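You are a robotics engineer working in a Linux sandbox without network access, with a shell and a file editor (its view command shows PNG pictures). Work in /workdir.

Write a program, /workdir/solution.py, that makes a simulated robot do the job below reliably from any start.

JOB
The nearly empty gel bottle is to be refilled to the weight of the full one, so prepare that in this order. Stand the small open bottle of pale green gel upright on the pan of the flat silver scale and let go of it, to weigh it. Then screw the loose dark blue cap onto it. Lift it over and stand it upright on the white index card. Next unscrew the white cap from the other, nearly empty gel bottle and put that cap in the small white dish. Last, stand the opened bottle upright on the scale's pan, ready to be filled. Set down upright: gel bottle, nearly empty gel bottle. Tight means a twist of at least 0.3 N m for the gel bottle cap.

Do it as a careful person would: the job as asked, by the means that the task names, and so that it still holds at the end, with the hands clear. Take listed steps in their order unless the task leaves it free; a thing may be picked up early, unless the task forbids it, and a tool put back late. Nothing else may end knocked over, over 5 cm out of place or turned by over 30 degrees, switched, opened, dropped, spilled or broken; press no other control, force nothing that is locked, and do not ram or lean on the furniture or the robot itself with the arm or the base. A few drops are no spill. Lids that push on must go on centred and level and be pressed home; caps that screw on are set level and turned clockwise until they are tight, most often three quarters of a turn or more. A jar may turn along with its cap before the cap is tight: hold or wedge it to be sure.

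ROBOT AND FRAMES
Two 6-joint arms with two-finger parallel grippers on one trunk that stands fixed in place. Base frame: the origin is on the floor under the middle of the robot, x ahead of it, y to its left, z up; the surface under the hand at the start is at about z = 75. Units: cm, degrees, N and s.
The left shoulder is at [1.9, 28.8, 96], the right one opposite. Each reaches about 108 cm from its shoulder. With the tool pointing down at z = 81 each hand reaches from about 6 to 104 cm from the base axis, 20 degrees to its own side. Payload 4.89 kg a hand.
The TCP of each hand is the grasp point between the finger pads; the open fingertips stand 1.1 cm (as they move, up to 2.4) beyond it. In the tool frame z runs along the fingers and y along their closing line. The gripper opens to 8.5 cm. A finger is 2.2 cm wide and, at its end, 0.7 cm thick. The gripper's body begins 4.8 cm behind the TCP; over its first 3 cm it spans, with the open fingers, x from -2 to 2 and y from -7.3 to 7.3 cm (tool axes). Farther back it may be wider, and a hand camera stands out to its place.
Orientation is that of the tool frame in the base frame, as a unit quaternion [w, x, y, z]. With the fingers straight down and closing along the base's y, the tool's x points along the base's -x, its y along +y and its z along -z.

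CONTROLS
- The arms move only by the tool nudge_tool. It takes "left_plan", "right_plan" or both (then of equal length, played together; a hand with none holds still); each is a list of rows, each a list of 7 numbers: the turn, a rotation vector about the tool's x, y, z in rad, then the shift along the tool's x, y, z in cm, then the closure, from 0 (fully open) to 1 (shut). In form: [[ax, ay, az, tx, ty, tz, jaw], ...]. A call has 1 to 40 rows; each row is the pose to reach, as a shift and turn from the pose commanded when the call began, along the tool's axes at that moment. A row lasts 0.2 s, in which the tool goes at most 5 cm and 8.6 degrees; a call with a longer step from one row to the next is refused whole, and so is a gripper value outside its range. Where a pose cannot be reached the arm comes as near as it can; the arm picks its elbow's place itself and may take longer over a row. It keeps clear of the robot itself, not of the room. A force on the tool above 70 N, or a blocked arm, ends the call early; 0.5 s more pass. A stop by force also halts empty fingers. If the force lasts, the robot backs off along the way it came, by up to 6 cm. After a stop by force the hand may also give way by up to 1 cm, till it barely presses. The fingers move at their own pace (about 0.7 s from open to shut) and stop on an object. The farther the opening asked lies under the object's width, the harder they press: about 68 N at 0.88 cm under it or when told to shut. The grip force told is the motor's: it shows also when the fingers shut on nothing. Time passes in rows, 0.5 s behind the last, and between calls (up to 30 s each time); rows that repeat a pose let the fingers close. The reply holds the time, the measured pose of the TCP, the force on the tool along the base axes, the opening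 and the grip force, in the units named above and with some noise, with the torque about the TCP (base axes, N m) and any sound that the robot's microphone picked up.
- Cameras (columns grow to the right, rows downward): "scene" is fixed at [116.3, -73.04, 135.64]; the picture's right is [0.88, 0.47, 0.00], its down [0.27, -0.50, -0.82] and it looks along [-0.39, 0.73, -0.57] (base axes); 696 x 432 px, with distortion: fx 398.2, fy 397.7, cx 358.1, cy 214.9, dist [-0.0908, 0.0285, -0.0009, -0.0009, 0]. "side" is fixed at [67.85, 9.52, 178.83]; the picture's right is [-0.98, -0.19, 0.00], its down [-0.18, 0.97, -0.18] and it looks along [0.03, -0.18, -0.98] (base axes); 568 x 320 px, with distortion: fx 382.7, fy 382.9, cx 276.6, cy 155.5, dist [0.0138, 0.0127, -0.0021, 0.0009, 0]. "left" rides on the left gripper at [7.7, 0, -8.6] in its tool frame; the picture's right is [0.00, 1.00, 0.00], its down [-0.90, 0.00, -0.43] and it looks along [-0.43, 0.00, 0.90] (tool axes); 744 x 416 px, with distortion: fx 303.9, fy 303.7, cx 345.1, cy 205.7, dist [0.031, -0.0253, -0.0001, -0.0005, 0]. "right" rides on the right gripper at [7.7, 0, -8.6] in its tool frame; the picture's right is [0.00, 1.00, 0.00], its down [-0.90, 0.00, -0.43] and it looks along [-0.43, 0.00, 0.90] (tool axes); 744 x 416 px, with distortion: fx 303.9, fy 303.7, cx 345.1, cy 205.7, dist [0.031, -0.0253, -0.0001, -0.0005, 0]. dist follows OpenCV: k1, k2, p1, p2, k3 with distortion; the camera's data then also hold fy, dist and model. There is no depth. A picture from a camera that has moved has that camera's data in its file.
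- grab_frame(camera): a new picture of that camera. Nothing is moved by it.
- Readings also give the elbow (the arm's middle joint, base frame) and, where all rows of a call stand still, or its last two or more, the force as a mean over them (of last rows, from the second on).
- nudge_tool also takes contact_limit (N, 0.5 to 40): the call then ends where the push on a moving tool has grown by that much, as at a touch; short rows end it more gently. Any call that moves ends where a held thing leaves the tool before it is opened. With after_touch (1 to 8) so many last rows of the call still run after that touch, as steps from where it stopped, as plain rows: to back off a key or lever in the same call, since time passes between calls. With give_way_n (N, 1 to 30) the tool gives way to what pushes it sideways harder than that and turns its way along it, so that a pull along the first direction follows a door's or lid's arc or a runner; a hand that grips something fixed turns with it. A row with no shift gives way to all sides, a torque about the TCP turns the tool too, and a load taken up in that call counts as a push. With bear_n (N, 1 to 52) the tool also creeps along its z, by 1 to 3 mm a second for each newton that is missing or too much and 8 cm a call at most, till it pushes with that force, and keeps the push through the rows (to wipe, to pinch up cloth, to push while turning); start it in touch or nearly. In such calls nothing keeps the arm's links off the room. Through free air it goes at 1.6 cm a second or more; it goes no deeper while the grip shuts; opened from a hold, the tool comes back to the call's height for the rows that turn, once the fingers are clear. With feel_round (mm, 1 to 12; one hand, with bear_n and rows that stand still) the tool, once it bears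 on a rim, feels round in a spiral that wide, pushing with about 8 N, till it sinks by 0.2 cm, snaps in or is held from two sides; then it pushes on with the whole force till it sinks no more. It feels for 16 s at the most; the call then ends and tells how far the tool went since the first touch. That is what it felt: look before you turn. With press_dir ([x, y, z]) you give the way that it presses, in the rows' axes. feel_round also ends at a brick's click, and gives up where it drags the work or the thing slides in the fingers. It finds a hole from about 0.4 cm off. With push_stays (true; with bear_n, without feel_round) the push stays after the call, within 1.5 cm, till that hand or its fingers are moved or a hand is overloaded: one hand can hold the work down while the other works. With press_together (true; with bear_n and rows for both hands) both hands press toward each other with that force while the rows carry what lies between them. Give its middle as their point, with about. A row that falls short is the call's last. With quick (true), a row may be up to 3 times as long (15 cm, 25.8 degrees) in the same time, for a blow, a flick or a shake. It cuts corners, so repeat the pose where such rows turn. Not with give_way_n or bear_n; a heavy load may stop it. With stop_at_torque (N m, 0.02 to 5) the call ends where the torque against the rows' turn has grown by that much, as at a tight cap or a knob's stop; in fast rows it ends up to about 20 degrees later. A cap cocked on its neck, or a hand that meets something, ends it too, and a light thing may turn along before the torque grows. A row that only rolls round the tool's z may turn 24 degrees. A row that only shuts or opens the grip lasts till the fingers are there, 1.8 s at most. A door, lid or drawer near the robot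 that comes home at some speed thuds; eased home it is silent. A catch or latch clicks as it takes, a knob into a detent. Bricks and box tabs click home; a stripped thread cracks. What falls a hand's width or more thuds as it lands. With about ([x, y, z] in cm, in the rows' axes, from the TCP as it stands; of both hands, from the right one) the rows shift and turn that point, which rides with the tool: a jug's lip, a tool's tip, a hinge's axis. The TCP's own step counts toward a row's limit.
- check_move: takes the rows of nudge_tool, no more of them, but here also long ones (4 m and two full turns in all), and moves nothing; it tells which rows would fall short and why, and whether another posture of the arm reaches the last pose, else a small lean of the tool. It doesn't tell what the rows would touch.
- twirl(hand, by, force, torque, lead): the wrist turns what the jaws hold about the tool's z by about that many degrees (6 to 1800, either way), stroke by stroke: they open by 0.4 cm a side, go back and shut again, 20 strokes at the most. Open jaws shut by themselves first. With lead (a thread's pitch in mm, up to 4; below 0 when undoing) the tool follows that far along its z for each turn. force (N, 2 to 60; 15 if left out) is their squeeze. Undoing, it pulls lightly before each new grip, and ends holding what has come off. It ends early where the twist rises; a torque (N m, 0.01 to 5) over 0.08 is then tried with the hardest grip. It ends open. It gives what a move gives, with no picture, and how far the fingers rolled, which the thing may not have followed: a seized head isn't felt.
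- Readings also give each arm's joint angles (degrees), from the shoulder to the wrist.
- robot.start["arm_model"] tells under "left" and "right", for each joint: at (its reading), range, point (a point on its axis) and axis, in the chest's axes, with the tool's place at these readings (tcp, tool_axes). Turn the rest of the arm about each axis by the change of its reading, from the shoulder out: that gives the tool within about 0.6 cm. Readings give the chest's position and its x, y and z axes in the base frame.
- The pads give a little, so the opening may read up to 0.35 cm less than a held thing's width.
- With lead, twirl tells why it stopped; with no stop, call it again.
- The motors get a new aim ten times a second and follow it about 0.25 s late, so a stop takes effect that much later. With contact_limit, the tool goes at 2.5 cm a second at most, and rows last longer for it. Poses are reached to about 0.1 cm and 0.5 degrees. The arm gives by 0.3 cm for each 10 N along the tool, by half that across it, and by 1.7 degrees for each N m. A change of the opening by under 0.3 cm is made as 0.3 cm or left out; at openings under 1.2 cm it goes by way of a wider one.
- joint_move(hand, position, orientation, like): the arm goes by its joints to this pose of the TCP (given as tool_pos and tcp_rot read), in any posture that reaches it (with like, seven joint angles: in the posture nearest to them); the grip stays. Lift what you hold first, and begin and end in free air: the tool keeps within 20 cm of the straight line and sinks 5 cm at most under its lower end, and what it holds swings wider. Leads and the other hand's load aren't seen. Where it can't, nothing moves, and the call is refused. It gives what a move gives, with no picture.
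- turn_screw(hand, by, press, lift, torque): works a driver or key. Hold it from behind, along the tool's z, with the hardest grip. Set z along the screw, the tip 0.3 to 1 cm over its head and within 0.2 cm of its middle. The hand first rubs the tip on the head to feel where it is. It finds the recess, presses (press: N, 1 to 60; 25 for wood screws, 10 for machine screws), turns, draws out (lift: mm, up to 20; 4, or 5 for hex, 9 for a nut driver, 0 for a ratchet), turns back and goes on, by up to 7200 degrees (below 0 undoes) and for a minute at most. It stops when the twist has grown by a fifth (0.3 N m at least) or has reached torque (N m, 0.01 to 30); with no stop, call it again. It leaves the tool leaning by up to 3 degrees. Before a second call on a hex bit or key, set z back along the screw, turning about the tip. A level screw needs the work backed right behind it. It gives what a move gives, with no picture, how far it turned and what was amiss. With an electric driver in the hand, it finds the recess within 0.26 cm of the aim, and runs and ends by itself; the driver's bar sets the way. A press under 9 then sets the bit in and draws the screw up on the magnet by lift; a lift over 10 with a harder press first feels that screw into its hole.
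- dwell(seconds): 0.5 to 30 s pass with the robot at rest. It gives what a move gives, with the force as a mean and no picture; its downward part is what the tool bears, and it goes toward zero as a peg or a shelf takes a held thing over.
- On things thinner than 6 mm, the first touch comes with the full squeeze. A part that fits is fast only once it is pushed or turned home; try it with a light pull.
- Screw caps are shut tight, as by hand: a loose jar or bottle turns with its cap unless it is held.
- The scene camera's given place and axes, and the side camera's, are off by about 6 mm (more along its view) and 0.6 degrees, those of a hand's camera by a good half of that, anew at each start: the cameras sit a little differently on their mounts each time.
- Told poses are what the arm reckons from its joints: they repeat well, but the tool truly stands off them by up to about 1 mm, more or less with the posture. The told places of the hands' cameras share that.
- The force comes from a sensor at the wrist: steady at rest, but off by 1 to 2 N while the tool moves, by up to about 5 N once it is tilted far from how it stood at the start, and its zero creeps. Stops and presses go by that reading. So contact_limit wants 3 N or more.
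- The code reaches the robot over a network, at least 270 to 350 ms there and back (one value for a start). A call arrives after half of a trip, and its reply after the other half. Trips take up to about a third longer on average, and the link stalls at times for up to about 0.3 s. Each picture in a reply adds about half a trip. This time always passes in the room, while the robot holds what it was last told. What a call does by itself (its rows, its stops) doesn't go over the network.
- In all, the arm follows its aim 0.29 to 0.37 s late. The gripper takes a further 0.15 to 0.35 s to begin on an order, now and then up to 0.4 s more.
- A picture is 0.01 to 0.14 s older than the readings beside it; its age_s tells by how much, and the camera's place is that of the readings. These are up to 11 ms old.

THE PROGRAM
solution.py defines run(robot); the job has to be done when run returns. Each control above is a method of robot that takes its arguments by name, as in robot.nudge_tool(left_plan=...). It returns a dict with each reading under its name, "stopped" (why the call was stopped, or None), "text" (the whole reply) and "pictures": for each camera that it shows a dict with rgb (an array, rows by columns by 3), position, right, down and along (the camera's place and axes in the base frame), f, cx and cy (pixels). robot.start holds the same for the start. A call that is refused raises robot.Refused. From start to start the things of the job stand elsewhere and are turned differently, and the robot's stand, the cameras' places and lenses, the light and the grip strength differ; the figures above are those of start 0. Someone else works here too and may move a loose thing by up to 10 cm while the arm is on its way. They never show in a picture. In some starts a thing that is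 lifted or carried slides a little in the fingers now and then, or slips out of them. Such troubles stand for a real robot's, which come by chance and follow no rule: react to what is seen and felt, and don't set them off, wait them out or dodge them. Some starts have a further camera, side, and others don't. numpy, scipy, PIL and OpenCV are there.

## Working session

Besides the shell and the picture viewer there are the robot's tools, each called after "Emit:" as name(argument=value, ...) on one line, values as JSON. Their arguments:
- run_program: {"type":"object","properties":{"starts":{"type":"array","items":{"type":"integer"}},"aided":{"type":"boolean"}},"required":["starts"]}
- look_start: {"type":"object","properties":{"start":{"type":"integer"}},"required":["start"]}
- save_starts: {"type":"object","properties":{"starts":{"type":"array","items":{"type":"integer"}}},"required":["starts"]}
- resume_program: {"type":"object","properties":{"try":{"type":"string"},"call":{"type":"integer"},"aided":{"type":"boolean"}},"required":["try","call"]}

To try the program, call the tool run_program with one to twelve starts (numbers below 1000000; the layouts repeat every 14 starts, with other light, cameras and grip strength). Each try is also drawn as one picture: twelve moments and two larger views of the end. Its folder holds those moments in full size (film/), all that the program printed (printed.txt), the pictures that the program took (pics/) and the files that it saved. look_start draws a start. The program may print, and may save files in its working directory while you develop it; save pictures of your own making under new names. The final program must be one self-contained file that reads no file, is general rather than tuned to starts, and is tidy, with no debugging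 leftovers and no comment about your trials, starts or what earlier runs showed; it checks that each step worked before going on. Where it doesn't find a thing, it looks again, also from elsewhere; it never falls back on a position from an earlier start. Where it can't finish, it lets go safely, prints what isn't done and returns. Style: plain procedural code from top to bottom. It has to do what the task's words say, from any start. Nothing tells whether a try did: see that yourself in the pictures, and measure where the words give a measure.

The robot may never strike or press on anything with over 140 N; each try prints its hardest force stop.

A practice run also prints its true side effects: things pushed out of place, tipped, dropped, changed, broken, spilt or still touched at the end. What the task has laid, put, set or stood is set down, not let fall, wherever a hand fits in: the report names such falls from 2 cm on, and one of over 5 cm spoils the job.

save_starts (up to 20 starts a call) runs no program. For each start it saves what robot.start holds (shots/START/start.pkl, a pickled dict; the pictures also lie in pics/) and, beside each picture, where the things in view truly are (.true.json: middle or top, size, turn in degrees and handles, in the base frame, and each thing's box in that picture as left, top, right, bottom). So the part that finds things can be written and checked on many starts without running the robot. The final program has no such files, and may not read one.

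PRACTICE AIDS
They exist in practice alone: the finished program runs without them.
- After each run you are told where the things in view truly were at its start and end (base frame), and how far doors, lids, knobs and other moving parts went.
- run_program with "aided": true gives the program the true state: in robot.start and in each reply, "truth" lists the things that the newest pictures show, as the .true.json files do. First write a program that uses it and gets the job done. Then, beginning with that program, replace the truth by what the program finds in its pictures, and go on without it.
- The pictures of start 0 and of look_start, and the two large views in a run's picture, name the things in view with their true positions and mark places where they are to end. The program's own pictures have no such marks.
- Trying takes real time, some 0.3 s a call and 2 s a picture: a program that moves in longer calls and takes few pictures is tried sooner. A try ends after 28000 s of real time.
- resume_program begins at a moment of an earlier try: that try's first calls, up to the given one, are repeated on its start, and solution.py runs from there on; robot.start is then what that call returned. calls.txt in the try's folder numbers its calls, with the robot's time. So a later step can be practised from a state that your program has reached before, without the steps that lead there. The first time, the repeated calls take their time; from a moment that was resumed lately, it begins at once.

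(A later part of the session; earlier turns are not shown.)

Emit:
run_program(starts=[14,15,17,18,19,20,21,22,23,24,25,26], aided=true)

```text
start 14: the program ran to its end; ended at 565 s after 181 calls; force stops 0; side effects: none; picture: runs/011_start14/film.png
truly, at the start (base frame, cm): hand gel bottle middle [66.6, -20.3, 79.4], turned 8.0 degrees; parts scale pan top [71.8, 16.4, 76.8], turned -90.0 degrees; index card middle [76.1, -39.5, 75.1], turned -148.0 degrees; nearly empty gel bottle middle [56.2, 1.4, 79.4], turned 70.0 degrees; white gel bottle cap middle [56.2, 1.4, 83.6], turned 70.0 degrees; small dish middle [104.4, 3.9, 76.3], turned 71.0 degrees; white press top middle [56.2, 1.4, 85.0], turned to 0.0 degrees (shut 0.0, open 20.0); parts scale tare button middle [61.4, 10.9, 76.9], slid to -0.0 (shut 0.0, open 0.2); parts scale middle [70.0, 16.4, 75.9], turned -90.0 degrees; blue press top middle [82.0, -11.0, 77.4], turned to 0.0 degrees (shut 0.0, open 20.0); gel bottle cap middle [82.0, -11.0, 76.0], turned -90.0 degrees; video adapter middle [95.2, -38.6, 75.9], turned 0.0 degrees; front thumb screw middle [93.9, -46.0, 75.8], turned to 0.0 degrees (shut 0.0, open 720.0); monitor lead plug middle [95.2, -44.1, 75.8], turned 0.0 degrees; back thumb screw middle [96.4, -46.0, 75.8], turned to 0.0 degrees (shut 0.0, open 720.0)
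truly, at the end (base frame, cm): hand gel bottle middle [76.4, -39.7, 79.7], turned -8.0 degrees; parts scale pan top [71.8, 16.4, 76.8], turned -90.0 degrees; index card middle [76.1, -39.5, 75.1], turned -148.0 degrees; nearly empty gel bottle middle [72.1, 16.0, 81.2], turned -15.0 degrees; white gel bottle cap middle [104.7, 3.6, 76.4], turned -53.0 degrees; small dish middle [104.4, 3.9, 76.3], turned 71.0 degrees; blue press top middle [76.4, -39.7, 85.2], turned to 0.0 degrees (shut 0.0, open 20.0); gel bottle cap middle [76.4, -39.7, 83.8], turned 64.0 degrees
truly, parts that move: white press top turns from 0 (shut) to 20 (open) degrees: 0 at the start, 0 to 0 on the way, 0 at the end; parts scale tare button slides from 0 (shut) to 2 (open) mm: -0 at the start, -0 to -0 on the way, -0 at the end; blue press top turns from 0 (shut) to 20 (open) degrees: 0 at the start, 0 to 0 on the way, 0 at the end; front thumb screw turns from 0 (shut) to 720 (open) degrees: 0 at the start, 0 to 0 on the way, 0 at the end; back thumb screw turns from 0 (shut) to 720 (open) degrees: 0 at the start, 0 to 0 on the way, 0 at the end; motor test rig lid turns from 0 (shut) to 125 (open) degrees: -0 at the start, -0 to -0 on the way, -0 at the end; motor switch slides from 0 (shut) to 12 (open) mm: 0 at the start, 0 to 0 on the way, 0 at the end
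The job is done.

start 15: the program ran to its end; ended at 545 s after 185 calls; force stops 0; side effects: none; picture: runs/011_start15/film.png
truly, at the start (base frame, cm): hand gel bottle middle [74.4, 7.1, 79.4], turned -138.0 degrees; parts scale pan top [71.8, 24.0, 76.8], turned -90.0 degrees; index card middle [76.1, -5.0, 75.1], turned -31.0 degrees; nearly empty gel bottle middle [57.9, -1.7, 79.4], turned 108.0 degrees; white gel bottle cap middle [57.9, -1.7, 83.6], turned 108.0 degrees; small dish middle [94.2, -4.4, 76.3], turned 144.0 degrees; white press top middle [57.9, -1.7, 85.0], turned to 0.0 degrees (shut 0.0, open 20.0); parts scale tare button middle [61.4, 18.5, 76.9], slid to -0.0 (shut 0.0, open 0.2); parts scale middle [70.0, 24.0, 75.9], turned -90.0 degrees
truly, at the end (base frame, cm): hand gel bottle middle [76.1, -5.2, 79.7], turned -168.0 degrees; parts scale pan top [71.8, 24.0, 76.8], turned -90.0 degrees; index card middle [76.1, -5.0, 75.1], turned -31.0 degrees; nearly empty gel bottle middle [71.8, 24.4, 81.2], turned -8.0 degrees; white gel bottle cap middle [94.2, -4.6, 76.4], turned 82.0 degrees; small dish middle [94.2, -4.4, 76.3], turned 144.0 degrees; parts scale tare button middle [61.4, 18.5, 76.9], slid to -0.0 (shut 0.0, open 0.2); parts scale middle [70.0, 24.0, 75.9], turned -90.0 degrees
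truly, parts that move: white press top turns from 0 (shut) to 20 (open) degrees: 0 at the start, 0 to 0 on the way, 0 at the end; parts scale tare button slides from 0 (shut) to 2 (open) mm: -0 at the start, -0 to -0 on the way, -0 at the end; blue press top turns from 0 (shut) to 20 (open) degrees: 0 at the start, 0 to 0 on the way, 0 at the end; test button slides from 0 (shut) to 2 (open) mm: -0 at the start, -0 to -0 on the way, -0 at the end
The job is done.

start 17: the program ran to its end; ended at 520 s after 173 calls; force stops 0; side effects: none; picture: runs/011_start17/film.png
truly, at the start (base frame, cm): hand gel bottle middle [70.7, 7.0, 79.4], turned -97.0 degrees; parts scale pan top [71.8, 31.3, 76.8], turned -90.0 degrees; index card middle [66.3, -16.1, 75.1], turned -138.0 degrees; nearly empty gel bottle middle [56.9, 13.4, 79.4], turned 6.0 degrees; white gel bottle cap middle [56.9, 13.4, 83.6], turned 6.0 degrees; small dish middle [81.6, 3.3, 76.3], turned -101.0 degrees; white press top middle [56.9, 13.4, 85.0], turned to 0.0 degrees (shut 0.0, open 20.0); parts scale tare button middle [61.4, 25.8, 76.9], slid to -0.0 (shut 0.0, open 0.2); parts scale middle [70.0, 31.3, 75.9], turned -90.0 degrees; rechargeable battery middle [83.7, 47.9, 77.8], turned 95.0 degrees; rechargeable battery middle [83.7, 51.5, 77.8], turned 58.0 degrees; rechargeable battery middle [87.3, 47.9, 77.8], turned -16.0 degrees
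truly, at the end (base frame, cm): hand gel bottle middle [66.0, -15.9, 79.7], turned 6.0 degrees; parts scale pan top [71.8, 31.3, 76.8], turned -90.0 degrees; index card middle [66.3, -16.1, 75.1], turned -138.0 degrees; nearly empty gel bottle middle [72.5, 30.8, 81.2], turned -1.0 degrees; white gel bottle cap middle [81.4, 3.2, 76.4], turned 23.0 degrees; small dish middle [81.6, 3.3, 76.3], turned -101.0 degrees; parts scale tare button middle [61.4, 25.8, 76.9], slid to -0.0 (shut 0.0, open 0.2); parts scale middle [70.0, 31.3, 75.9], turned -90.0 degrees; blue press top middle [66.0, -15.9, 85.2], turned to 0.0 degrees (shut 0.0, open 20.0); gel bottle cap middle [66.0, -15.9, 83.8], turned 49.0 degrees
truly, parts that move: white press top turns from 0 (shut) to 20 (open) degrees: 0 at the start, 0 to 0 on the way, 0 at the end; parts scale tare button slides from 0 (shut) to 2 (open) mm: -0 at the start, -0 to -0 on the way, -0 at the end; blue press top turns from 0 (shut) to 20 (open) degrees: 0 at the start, 0 to 0 on the way, 0 at the end; front thumb screw turns from 0 (shut) to 720 (open) degrees: 0 at the start, 0 to 0 on the way, 0 at the end; test button slides from 0 (shut) to 2 (open) mm: -0 at the start, -0 to -0 on the way, -0 at the end
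The job is done.

start 18: the program ran to its end; ended at 537 s after 180 calls; force stops 0; side effects: none; picture: runs/011_start18/film.png
truly, at the start (base frame, cm): hand gel bottle middle [77.1, -38.7, 79.4], turned 175.0 degrees; parts scale pan top [71.8, 10.1, 76.8], turned -90.0 degrees; index card middle [64.0, -47.5, 75.1], turned 36.0 degrees; nearly empty gel bottle middle [73.5, -26.1, 79.4], turned -157.0 degrees; white gel bottle cap middle [73.5, -26.1, 83.6], turned -157.0 degrees; small dish middle [101.1, -0.8, 76.3], turned 73.0 degrees; parts scale tare button middle [61.4, 4.6, 76.9], slid to -0.0 (shut 0.0, open 0.2); white press top middle [73.5, -26.1, 85.0], turned to 0.0 degrees (shut 0.0, open 20.0); parts scale middle [70.0, 10.1, 75.9], turned -90.0 degrees
truly, at the end (base frame, cm): hand gel bottle middle [63.8, -47.6, 79.7], turned 157.0 degrees; parts scale pan top [71.8, 10.1, 76.8], turned -90.0 degrees; index card middle [64.0, -47.5, 75.1], turned 36.0 degrees; nearly empty gel bottle middle [71.8, 10.2, 81.2], turned -149.0 degrees; white gel bottle cap middle [101.1, -0.9, 76.4], turned 72.0 degrees; small dish middle [101.1, -0.8, 76.3], turned 73.0 degrees; blue press top middle [63.8, -47.6, 85.2], turned to 0.0 degrees (shut 0.0, open 20.0); gel bottle cap middle [63.8, -47.6, 83.8], turned 48.0 degrees
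truly, parts that move: parts scale tare button slides from 0 (shut) to 2 (open) mm: -0 at the start, -0 to -0 on the way, -0 at the end; white press top turns from 0 (shut) to 20 (open) degrees: 0 at the start, 0 to 0 on the way, 0 at the end; blue press top turns from 0 (shut) to 20 (open) degrees: 0 at the start, 0 to 0 on the way, 0 at the end; back thumb screw turns from 0 (shut) to 720 (open) degrees: 0 at the start, 0 to 0 on the way, 0 at the end; front thumb screw turns from 0 (shut) to 720 (open) degrees: 0 at the start, 0 to 0 on the way, 0 at the end; motor switch slides from 0 (shut) to 12 (open) mm: 0 at the start, 0 to 0 on the way, 0 at the end; motor test rig lid turns from 0 (shut) to 125 (open) degrees: -0 at the start, -0 to -0 on the way, -0 at the end; test button slides from 0 (shut) to 2 (open) mm: -0 at the start, -0 to -0 on the way, -0 at the end
The job is done.

start 19: the program ran to its end; ended at 522 s after 177 calls; force stops 0; side effects: none; picture: runs/011_start19/film.png
truly, at the start (base frame, cm): hand gel bottle middle [64.2, 14.1, 79.4], turned -44.0 degrees; parts scale pan top [66.8, 32.1, 76.8], turned -90.0 degrees; index card middle [69.0, -4.2, 75.1], turned 101.0 degrees; nearly empty gel bottle middle [50.7, -3.2, 79.4], turned -165.0 degrees; white gel bottle cap middle [50.7, -3.2, 83.6], turned -165.0 degrees; small dish middle [93.0, 3.4, 76.3], turned 98.0 degrees; white press top middle [50.7, -3.2, 85.0], turned to 0.0 degrees (shut 0.0, open 20.0); parts scale tare button middle [56.4, 26.6, 76.9], slid to -0.0 (shut 0.0, open 0.2); parts scale middle [65.0, 32.1, 75.9], turned -90.0 degrees; blue press top middle [77.0, -11.0, 77.4], turned to 0.0 degrees (shut 0.0, open 20.0); gel bottle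 cap middle [77.0, -11.0, 76.0], turned -90.0 degrees; rechargeable battery middle [78.7, 47.9, 77.8], turned 95.0 degrees; large steel washer middle [87.8, 27.0, 75.2], turned -90.0 degrees; rechargeable battery middle [82.3, 47.9, 77.8], turned -16.0 degrees; rechargeable battery middle [78.7, 51.5, 77.8], turned 58.0 degrees; rechargeable battery middle [82.3, 51.5, 77.8], turned -53.0 degrees
truly, at the end (base frame, cm): hand gel bottle middle [69.2, -4.1, 79.7], turned 5.0 degrees; parts scale pan top [66.8, 32.1, 76.8], turned -90.0 degrees; index card middle [69.0, -4.2, 75.1], turned 101.0 degrees; nearly empty gel bottle middle [66.6, 31.8, 81.2], turned 179.0 degrees; white gel bottle cap middle [92.8, 3.1, 76.4], turned -175.0 degrees; small dish middle [93.0, 3.4, 76.3], turned 98.0 degrees; parts scale tare button middle [56.4, 26.6, 76.9], slid to -0.0 (shut 0.0, open 0.2); parts scale middle [65.0, 32.1, 75.9], turned -90.0 degrees; rechargeable battery middle [78.7, 47.9, 77.8], turned 95.0 degrees; rechargeable battery middle [78.7, 51.5, 77.8], turned 58.0 degrees; rechargeable battery middle [78.7, 55.1, 77.8], turned 21.0 degrees; rechargeable battery middle [82.3, 47.9, 77.8], turned -16.0 degrees
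truly, parts that move: white press top turns from 0 (shut) to 20 (open) degrees: 0 at the start, 0 to 0 on the way, 0 at the end; parts scale tare button slides from 0 (shut) to 2 (open) mm: -0 at the start, -0 to -0 on the way, -0 at the end; blue press top turns from 0 (shut) to 20 (open) degrees: 0 at the start, 0 to 0 on the way, 0 at the end; test button slides from 0 (shut) to 2 (open) mm: -0 at the start, -0 to -0 on the way, -0 at the end
The job is done.

start 20: the program ran to its end; ended at 498 s after 168 calls; force stops 0; side effects: none; picture: runs/011_start20/film.png
truly, at the start (base frame, cm): hand gel bottle middle [62.5, -13.8, 79.4], turned -177.0 degrees; parts scale pan top [76.6, 20.0, 76.8], turned -90.0 degrees; index card middle [74.3, -30.1, 75.1], turned 158.0 degrees; nearly empty gel bottle middle [57.6, -6.7, 79.4], turned -80.0 degrees; white gel bottle cap middle [57.6, -6.7, 83.6], turned -80.0 degrees; small dish middle [87.6, -3.8, 76.3], turned -142.0 degrees; white press top middle [57.6, -6.7, 85.0], turned to 0.0 degrees (shut 0.0, open 20.0); parts scale tare button middle [66.2, 14.5, 76.9], slid to -0.0 (shut 0.0, open 0.2); parts scale middle [74.8, 20.0, 75.9], turned -90.0 degrees; blue press top middle [82.0, -16.0, 77.4], turned to 0.0 degrees (shut 0.0, open 20.0); gel bottle cap middle [82.0, -16.0, 76.0], turned -90.0 degrees
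truly, at the end (base frame, cm): hand gel bottle middle [74.2, -30.2, 79.7], turned 178.0 degrees; parts scale pan top [76.6, 20.0, 76.8], turned -90.0 degrees; index card middle [74.3, -30.1, 75.1], turned 158.0 degrees; nearly empty gel bottle middle [76.3, 19.9, 81.2], turned 173.0 degrees; white gel bottle cap middle [87.6, -4.1, 76.4], turned -164.0 degrees; small dish middle [87.6, -3.8, 76.3], turned -142.0 degrees; blue press top middle [74.2, -30.2, 85.2], turned to 0.0 degrees (shut 0.0, open 20.0); gel bottle cap middle [74.2, -30.2, 83.8], turned 66.0 degrees; parts scale tare button middle [66.2, 14.5, 76.9], slid to -0.0 (shut 0.0, open 0.2)
truly, parts that move: white press top turns from 0 (shut) to 20 (open) degrees: 0 at the start, 0 to 0 on the way, 0 at the end; parts scale tare button slides from 0 (shut) to 2 (open) mm: -0 at the start, -0 to -0 on the way, -0 at the end; blue press top turns from 0 (shut) to 20 (open) degrees: 0 at the start, 0 to 0 on the way, 0 at the end; test button slides from 0 (shut) to 2 (open) mm: -0 at the start, -0 to -0 on the way, -0 at the end; front thumb screw turns from 0 (shut) to 720 (open) degrees: 0 at the start, 0 to 0 on the way, 0 at the end; back thumb screw turns from 0 (shut) to 720 (open) degrees: 0 at the start, 0 to 0 on the way, 0 at the end
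The job is done.

start 21: the program ran to its end; ended at 610 s after 197 calls; force stops 0; side effects: none; picture: runs/011_start21/film.png
truly, at the start (base frame, cm): hand gel bottle middle [74.9, -18.0, 79.4], turned -9.0 degrees; parts scale pan top [71.6, 25.0, 76.8], turned -90.0 degrees; index card middle [65.3, -6.1, 75.1], turned -30.0 degrees; nearly empty gel bottle middle [82.1, -10.9, 79.4], turned 92.0 degrees; white gel bottle cap middle [82.1, -10.9, 83.6], turned 92.0 degrees; small dish middle [102.0, 5.0, 76.3], turned 161.0 degrees; parts scale tare button middle [61.2, 19.5, 76.9], slid to -0.0 (shut 0.0, open 0.2); parts scale middle [69.8, 25.0, 75.9], turned -90.0 degrees; white press top middle [82.1, -10.9, 85.0], turned to 0.0 degrees (shut 0.0, open 20.0)
truly, at the end (base frame, cm): hand gel bottle middle [64.5, -5.9, 79.7], turned 14.0 degrees; parts scale pan top [71.6, 25.0, 76.8], turned -90.0 degrees; index card middle [64.3, -6.0, 75.1], turned -19.0 degrees; nearly empty gel bottle middle [71.7, 25.0, 81.2], turned -8.0 degrees; white gel bottle cap middle [102.0, 5.0, 76.4], turned -24.0 degrees; small dish middle [102.0, 5.0, 76.3], turned 161.0 degrees; parts scale tare button middle [61.2, 19.5, 76.9], slid to -0.0 (shut 0.0, open 0.2); parts scale middle [69.8, 25.0, 75.9], turned -90.0 degrees
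truly, parts that move: parts scale tare button slides from 0 (shut) to 2 (open) mm: -0 at the start, -0 to -0 on the way, -0 at the end; white press top turns from 0 (shut) to 20 (open) degrees: 0 at the start, 0 to 0 on the way, 0 at the end; blue press top turns from 0 (shut) to 20 (open) degrees: 0 at the start, 0 to 0 on the way, 0 at the end; front thumb screw turns from 0 (shut) to 720 (open) degrees: 0 at the start, 0 to 0 on the way, 0 at the end; test button slides from 0 (shut) to 2 (open) mm: -0 at the start, -0 to -0 on the way, -0 at the end
The job is done.

start 22: the program ran to its end; ended at 552 s after 176 calls; force stops 0; side effects: none; picture: runs/011_start22/film.png
truly, at the start (base frame, cm): hand gel bottle middle [62.6, -12.0, 79.4], turned -41.0 degrees; parts scale pan top [84.0, 25.0, 76.8], turned -90.0 degrees; index card middle [79.8, -32.3, 75.1], turned -169.0 degrees; nearly empty gel bottle middle [73.2, -6.1, 79.4], turned 26.0 degrees; white gel bottle cap middle [73.2, -6.1, 83.6], turned 26.0 degrees; small dish middle [95.8, 7.0, 76.3], turned -131.0 degrees; white press top middle [73.2, -6.1, 85.0], turned to 0.0 degrees (shut 0.0, open 20.0); parts scale tare button middle [73.6, 19.5, 76.9], slid to -0.0 (shut 0.0, open 0.2)
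truly, at the end (base frame, cm): hand gel bottle middle [79.2, -32.0, 79.7], turned -7.0 degrees; parts scale pan top [84.0, 25.0, 76.8], turned -90.0 degrees; index card middle [79.8, -32.3, 75.1], turned -169.0 degrees; nearly empty gel bottle middle [83.9, 25.2, 81.2], turned -8.0 degrees; white gel bottle cap middle [95.7, 7.1, 76.4], turned 14.0 degrees; small dish middle [95.8, 7.0, 76.3], turned -131.0 degrees; blue press top middle [79.2, -32.0, 85.2], turned to 0.0 degrees (shut 0.0, open 20.0); gel bottle cap middle [79.2, -32.0, 83.8], turned 46.0 degrees
truly, parts that move: white press top turns from 0 (shut) to 20 (open) degrees: 0 at the start, 0 to 0 on the way, 0 at the end; parts scale tare button slides from 0 (shut) to 2 (open) mm: -0 at the start, -0 to -0 on the way, -0 at the end; blue press top turns from 0 (shut) to 20 (open) degrees: 0 at the start, 0 to 0 on the way, 0 at the end; test button slides from 0 (shut) to 2 (open) mm: -0 at the start, -0 to -0 on the way, -0 at the end; battery tester lid turns from 0 (shut) to 125 (open) degrees: -0 at the start, -0 to -0 on the way, -0 at the end; front thumb screw turns from 0 (shut) to 720 (open) degrees: 0 at the start, 0 to 0 on the way, 0 at the end; back thumb screw turns from 0 (shut) to 720 (open) degrees: 0 at the start, 0 to 0 on the way, 0 at the end
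The job is done.

start 23: the program ran to its end; ended at 553 s after 201 calls; force stops 0; side effects: test card was pushed out of place; picture: runs/011_start23/film.png
truly, at the start (base frame, cm): hand gel bottle middle [71.5, -18.0, 79.4], turned -84.0 degrees; parts scale pan top [66.8, 20.4, 76.8], turned -90.0 degrees; index card middle [74.0, -27.3, 75.1], turned -44.0 degrees; nearly empty gel bottle middle [62.7, 3.3, 79.4], turned 154.0 degrees; white gel bottle cap middle [62.7, 3.3, 83.6], turned 154.0 degrees; small dish middle [100.1, 13.4, 76.3], turned -28.0 degrees; white press top middle [62.7, 3.3, 85.0], turned to 0.0 degrees (shut 0.0, open 20.0); parts scale tare button middle [56.4, 14.9, 76.9], slid to -0.0 (shut 0.0, open 0.2); parts scale middle [65.0, 20.4, 75.9], turned -90.0 degrees; blue press top middle [77.0, -11.0, 77.4], turned to 0.0 degrees (shut 0.0, open 20.0); gel bottle cap middle [77.0, -11.0, 76.0], turned -90.0 degrees
truly, at the end (base frame, cm): hand gel bottle middle [73.2, -37.5, 79.7], turned 166.0 degrees; parts scale pan top [66.8, 20.4, 76.8], turned -90.0 degrees; index card middle [73.1, -37.6, 75.1], turned -12.0 degrees; nearly empty gel bottle middle [67.2, 20.6, 81.2], turned 173.0 degrees; white gel bottle cap middle [100.6, 13.5, 76.4], turned -142.0 degrees; small dish middle [100.1, 13.4, 76.3], turned -28.0 degrees; blue press top middle [73.2, -37.5, 85.2], turned to 0.0 degrees (shut 0.0, open 20.0); gel bottle cap middle [73.2, -37.5, 83.8], turned 39.0 degrees; parts scale middle [65.0, 20.4, 75.9], turned -90.0 degrees; parts scale tare button middle [56.4, 14.9, 76.9], slid to -0.0 (shut 0.0, open 0.2); rechargeable battery middle [78.7, 47.9, 77.8], turned 95.0 degrees;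 rechargeable battery middle [78.7, 51.5, 77.8], turned 58.0 degrees; rechargeable battery middle [78.7, 55.1, 77.8], turned 21.0 degrees; rechargeable battery middle [82.3, 47.9, 77.8], turned -16.0 degrees
truly, parts that move: white press top turns from 0 (shut) to 20 (open) degrees: 0 at the start, 0 to 0 on the way, 0 at the end; parts scale tare button slides from 0 (shut) to 2 (open) mm: -0 at the start, -0 to -0 on the way, -0 at the end; blue press top turns from 0 (shut) to 20 (open) degrees: 0 at the start, 0 to 0 on the way, 0 at the end; front thumb screw turns from 0 (shut) to 720 (open) degrees: 0 at the start, 0 to 0 on the way, 0 at the end; back thumb screw turns from 0 (shut) to 720 (open) degrees: 0 at the start, 0 to 0 on the way, 0 at the end; battery tester lid turns from 0 (shut) to 125 (open) degrees: -0 at the start, -0 to -0 on the way, -0 at the end; test button slides from 0 (shut) to 2 (open) mm: -0 at the start, -0 to -0 on the way, -0 at the end
Setback: the full bottle is not well on the card.
The job is done.

start 24: the program ran to its end; ended at 536 s after 181 calls; force stops 0; side effects: none; picture: runs/011_start24/film.png
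truly, at the start (base frame, cm): hand gel bottle middle [63.5, 0.3, 79.4], turned 19.0 degrees; parts scale pan top [76.8, 25.9, 76.8], turned -90.0 degrees; index card middle [74.2, -27.9, 75.1], turned -156.0 degrees; nearly empty gel bottle middle [70.2, 1.5, 79.4], turned 32.0 degrees; white gel bottle cap middle [70.2, 1.5, 83.6], turned 32.0 degrees; small dish middle [91.1, -7.4, 76.3], turned -74.0 degrees; parts scale tare button middle [66.4, 20.4, 76.9], slid to -0.0 (shut 0.0, open 0.2); parts scale middle [75.0, 25.9, 75.9], turned -90.0 degrees; white press top middle [70.2, 1.5, 85.0], turned to 0.0 degrees (shut 0.0, open 20.0); rechargeable battery middle [88.7, 42.9, 77.8], turned 95.0 degrees; rechargeable battery middle [88.7, 46.5, 77.8], turned 58.0 degrees; rechargeable battery middle [92.3, 42.9, 77.8], turned -16.0 degrees; rechargeable battery middle [88.7, 50.1, 77.8], turned 21.0 degrees; rechargeable battery middle [92.3, 46.5, 77.8], turned -53.0 degrees; battery rack middle [90.5, 46.5, 76.1], turned -90.0 degrees; rechargeable battery middle [92.3, 50.1, 77.8], turned -90.0 degrees
truly, at the end (base frame, cm): hand gel bottle middle [73.9, -27.9, 79.7], turned -2.0 degrees; parts scale pan top [76.8, 25.9, 76.8], turned -90.0 degrees; index card middle [74.2, -27.9, 75.1], turned -156.0 degrees; nearly empty gel bottle middle [77.0, 25.8, 81.2], turned -6.0 degrees; white gel bottle cap middle [90.8, -7.4, 76.4], turned 21.0 degrees; small dish middle [91.1, -7.4, 76.3], turned -74.0 degrees; blue press top middle [73.9, -27.9, 85.2], turned to 0.0 degrees (shut 0.0, open 20.0); gel bottle cap middle [73.9, -27.9, 83.8], turned 49.0 degrees; parts scale tare button middle [66.4, 20.4, 76.9], slid to -0.0 (shut 0.0, open 0.2); parts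 scale middle [75.0, 25.9, 75.9], turned -90.0 degrees
truly, parts that move: parts scale tare button slides from 0 (shut) to 2 (open) mm: -0 at the start, -0 to -0 on the way, -0 at the end; white press top turns from 0 (shut) to 20 (open) degrees: 0 at the start, 0 to 0 on the way, 0 at the end; blue press top turns from 0 (shut) to 20 (open) degrees: 0 at the start, 0 to 0 on the way, 0 at the end; front thumb screw turns from 0 (shut) to 720 (open) degrees: 0 at the start, 0 to 0 on the way, 0 at the end; test button slides from 0 (shut) to 2 (open) mm: -0 at the start, -0 to -0 on the way, -0 at the end
The job is done.

start 25: the program ran to its end; ended at 512 s after 177 calls; force stops 0; side effects: none; picture: runs/011_start25/film.png
truly, at the start (base frame, cm): hand gel bottle middle [72.6, 2.5, 79.4], turned 154.0 degrees; parts scale pan top [61.1, 15.0, 76.8], turned -90.0 degrees; index card middle [55.3, -26.5, 75.1], turned -110.0 degrees; nearly empty gel bottle middle [54.8, -0.1, 79.4], turned 162.0 degrees; white gel bottle cap middle [54.8, -0.1, 83.6], turned 162.0 degrees; small dish middle [95.7, 6.2, 76.3], turned -6.0 degrees; white press top middle [54.8, -0.1, 85.0], turned to 0.0 degrees (shut 0.0, open 20.0); parts scale middle [59.3, 15.0, 75.9], turned -90.0 degrees; parts scale tare button middle [50.7, 9.5, 76.9], slid to -0.0 (shut 0.0, open 0.2); blue press top middle [77.0, -21.0, 77.4], turned to 0.0 degrees (shut 0.0, open 20.0); gel bottle cap middle [77.0, -21.0, 76.0], turned -90.0 degrees; rechargeable battery middle [78.7, 37.9, 77.8], turned 95.0 degrees; rechargeable battery middle [78.7, 41.5, 77.8], turned 58.0 degrees
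truly, at the end (base frame, cm): hand gel bottle middle [55.4, -26.7, 79.7], turned -180.0 degrees; parts scale pan top [61.1, 15.0, 76.8], turned -90.0 degrees; index card middle [55.3, -26.5, 75.1], turned -110.0 degrees; nearly empty gel bottle middle [61.3, 15.0, 81.2], turned 166.0 degrees; white gel bottle cap middle [95.6, 5.8, 76.4], turned -149.0 degrees; small dish middle [95.7, 6.2, 76.3], turned -6.0 degrees; blue press top middle [55.4, -26.7, 85.2], turned to 0.0 degrees (shut 0.0, open 20.0); gel bottle cap middle [55.4, -26.7, 83.8], turned 69.0 degrees; rechargeable battery middle [78.7, 41.5, 77.8], turned 58.0 degrees; rechargeable battery middle [78.7, 45.1, 77.8], turned 21.0 degrees; rechargeable battery middle [78.7, 37.9, 77.8], turned 95.0 degrees; parts scale middle [59.3, 15.0, 75.9], turned -90.0 degrees; battery rack middle [80.5, 41.5, 76.1], turned -90.0 degrees; rechargeable battery middle [82.3, 41.5, 77.8], turned -53.0 degrees; rechargeable battery middle [82.3, 45.1, 77.8], turned -90.0 degrees; rechargeable battery middle [82.3, 37.9, 77.8], turned -16.0 degrees
truly, parts that move: white press top turns from 0 (shut) to 20 (open) degrees: 0 at the start, 0 to 0 on the way, 0 at the end; parts scale tare button slides from 0 (shut) to 2 (open) mm: -0 at the start, -0 to -0 on the way, -0 at the end; blue press top turns from 0 (shut) to 20 (open) degrees: 0 at the start, 0 to 0 on the way, 0 at the end; test button slides from 0 (shut) to 2 (open) mm: -0 at the start, -0 to -0 on the way, -0 at the end; battery tester lid turns from 0 (shut) to 125 (open) degrees: -0 at the start, -0 to -0 on the way, -0 at the end
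The job is done.

start 26: the program ran to its end; ended at 501 s after 169 calls; force stops 0; side effects: none; picture: runs/011_start26/film.png
truly, at the start (base frame, cm): hand gel bottle middle [71.7, -9.0, 79.4], turned 113.0 degrees; parts scale pan top [70.9, 15.0, 76.8], turned -90.0 degrees; index card middle [55.8, -23.5, 75.1], turned 112.0 degrees; nearly empty gel bottle middle [68.4, -26.8, 79.4], turned -168.0 degrees; white gel bottle cap middle [68.4, -26.8, 83.6], turned -168.0 degrees; small dish middle [89.9, -11.1, 76.3], turned -94.0 degrees; parts scale tare button middle [60.5, 9.5, 76.9], slid to -0.0 (shut 0.0, open 0.2); parts scale middle [69.1, 15.0, 75.9], turned -90.0 degrees; white press top middle [68.4, -26.8, 85.0], turned to 0.0 degrees (shut 0.0, open 20.0); blue press top middle [77.0, -21.0, 77.4], turned to 0.0 degrees (shut 0.0, open 20.0); gel bottle cap middle [77.0, -21.0, 76.0], turned -90.0 degrees
truly, at the end (base frame, cm): hand gel bottle middle [55.5, -23.2, 79.7], turned -175.0 degrees; parts scale pan top [70.9, 15.0, 76.8], turned -90.0 degrees; index card middle [55.8, -23.5, 75.1], turned 112.0 degrees; nearly empty gel bottle middle [70.5, 15.2, 81.2], turned -148.0 degrees; white gel bottle cap middle [89.4, -10.9, 76.4], turned -167.0 degrees; small dish middle [89.9, -11.1, 76.3], turned -94.0 degrees; blue press top middle [55.5, -23.2, 85.2], turned to 0.0 degrees (shut 0.0, open 20.0); gel bottle cap middle [55.5, -23.2, 83.8], turned -79.0 degrees; rechargeable battery middle [78.7, 41.5, 77.8], turned 58.0 degrees; rechargeable battery middle [78.7, 45.1, 77.8], turned 21.0 degrees; rechargeable battery middle [78.7, 37.9, 77.8], turned 95.0 degrees; battery rack middle [80.5, 41.5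, 76.1], turned -90.0 degrees; rechargeable battery middle [82.3, 41.5, 77.8], turned -53.0 degrees; rechargeable battery middle [82.3, 45.1, 77.8], turned -90.0 degrees; rechargeable battery middle [82.3, 37.9, 77.8], turned -16.0 degrees
truly, parts that move: parts scale tare button slides from 0 (shut) to 2 (open) mm: -0 at the start, -0 to -0 on the way, -0 at the end; white press top turns from 0 (shut) to 20 (open) degrees: 0 at the start, 0 to 0 on the way, 0 at the end; blue press top turns from 0 (shut) to 20 (open) degrees: 0 at the start, 0 to 0 on the way, 0 at the end; test button slides from 0 (shut) to 2 (open) mm: -0 at the start, -0 to -0 on the way, -0 at the end; front thumb screw turns from 0 (shut) to 720 (open) degrees: 0 at the start, 0 to 0 on the way, 0 at the end
The job is done.
```

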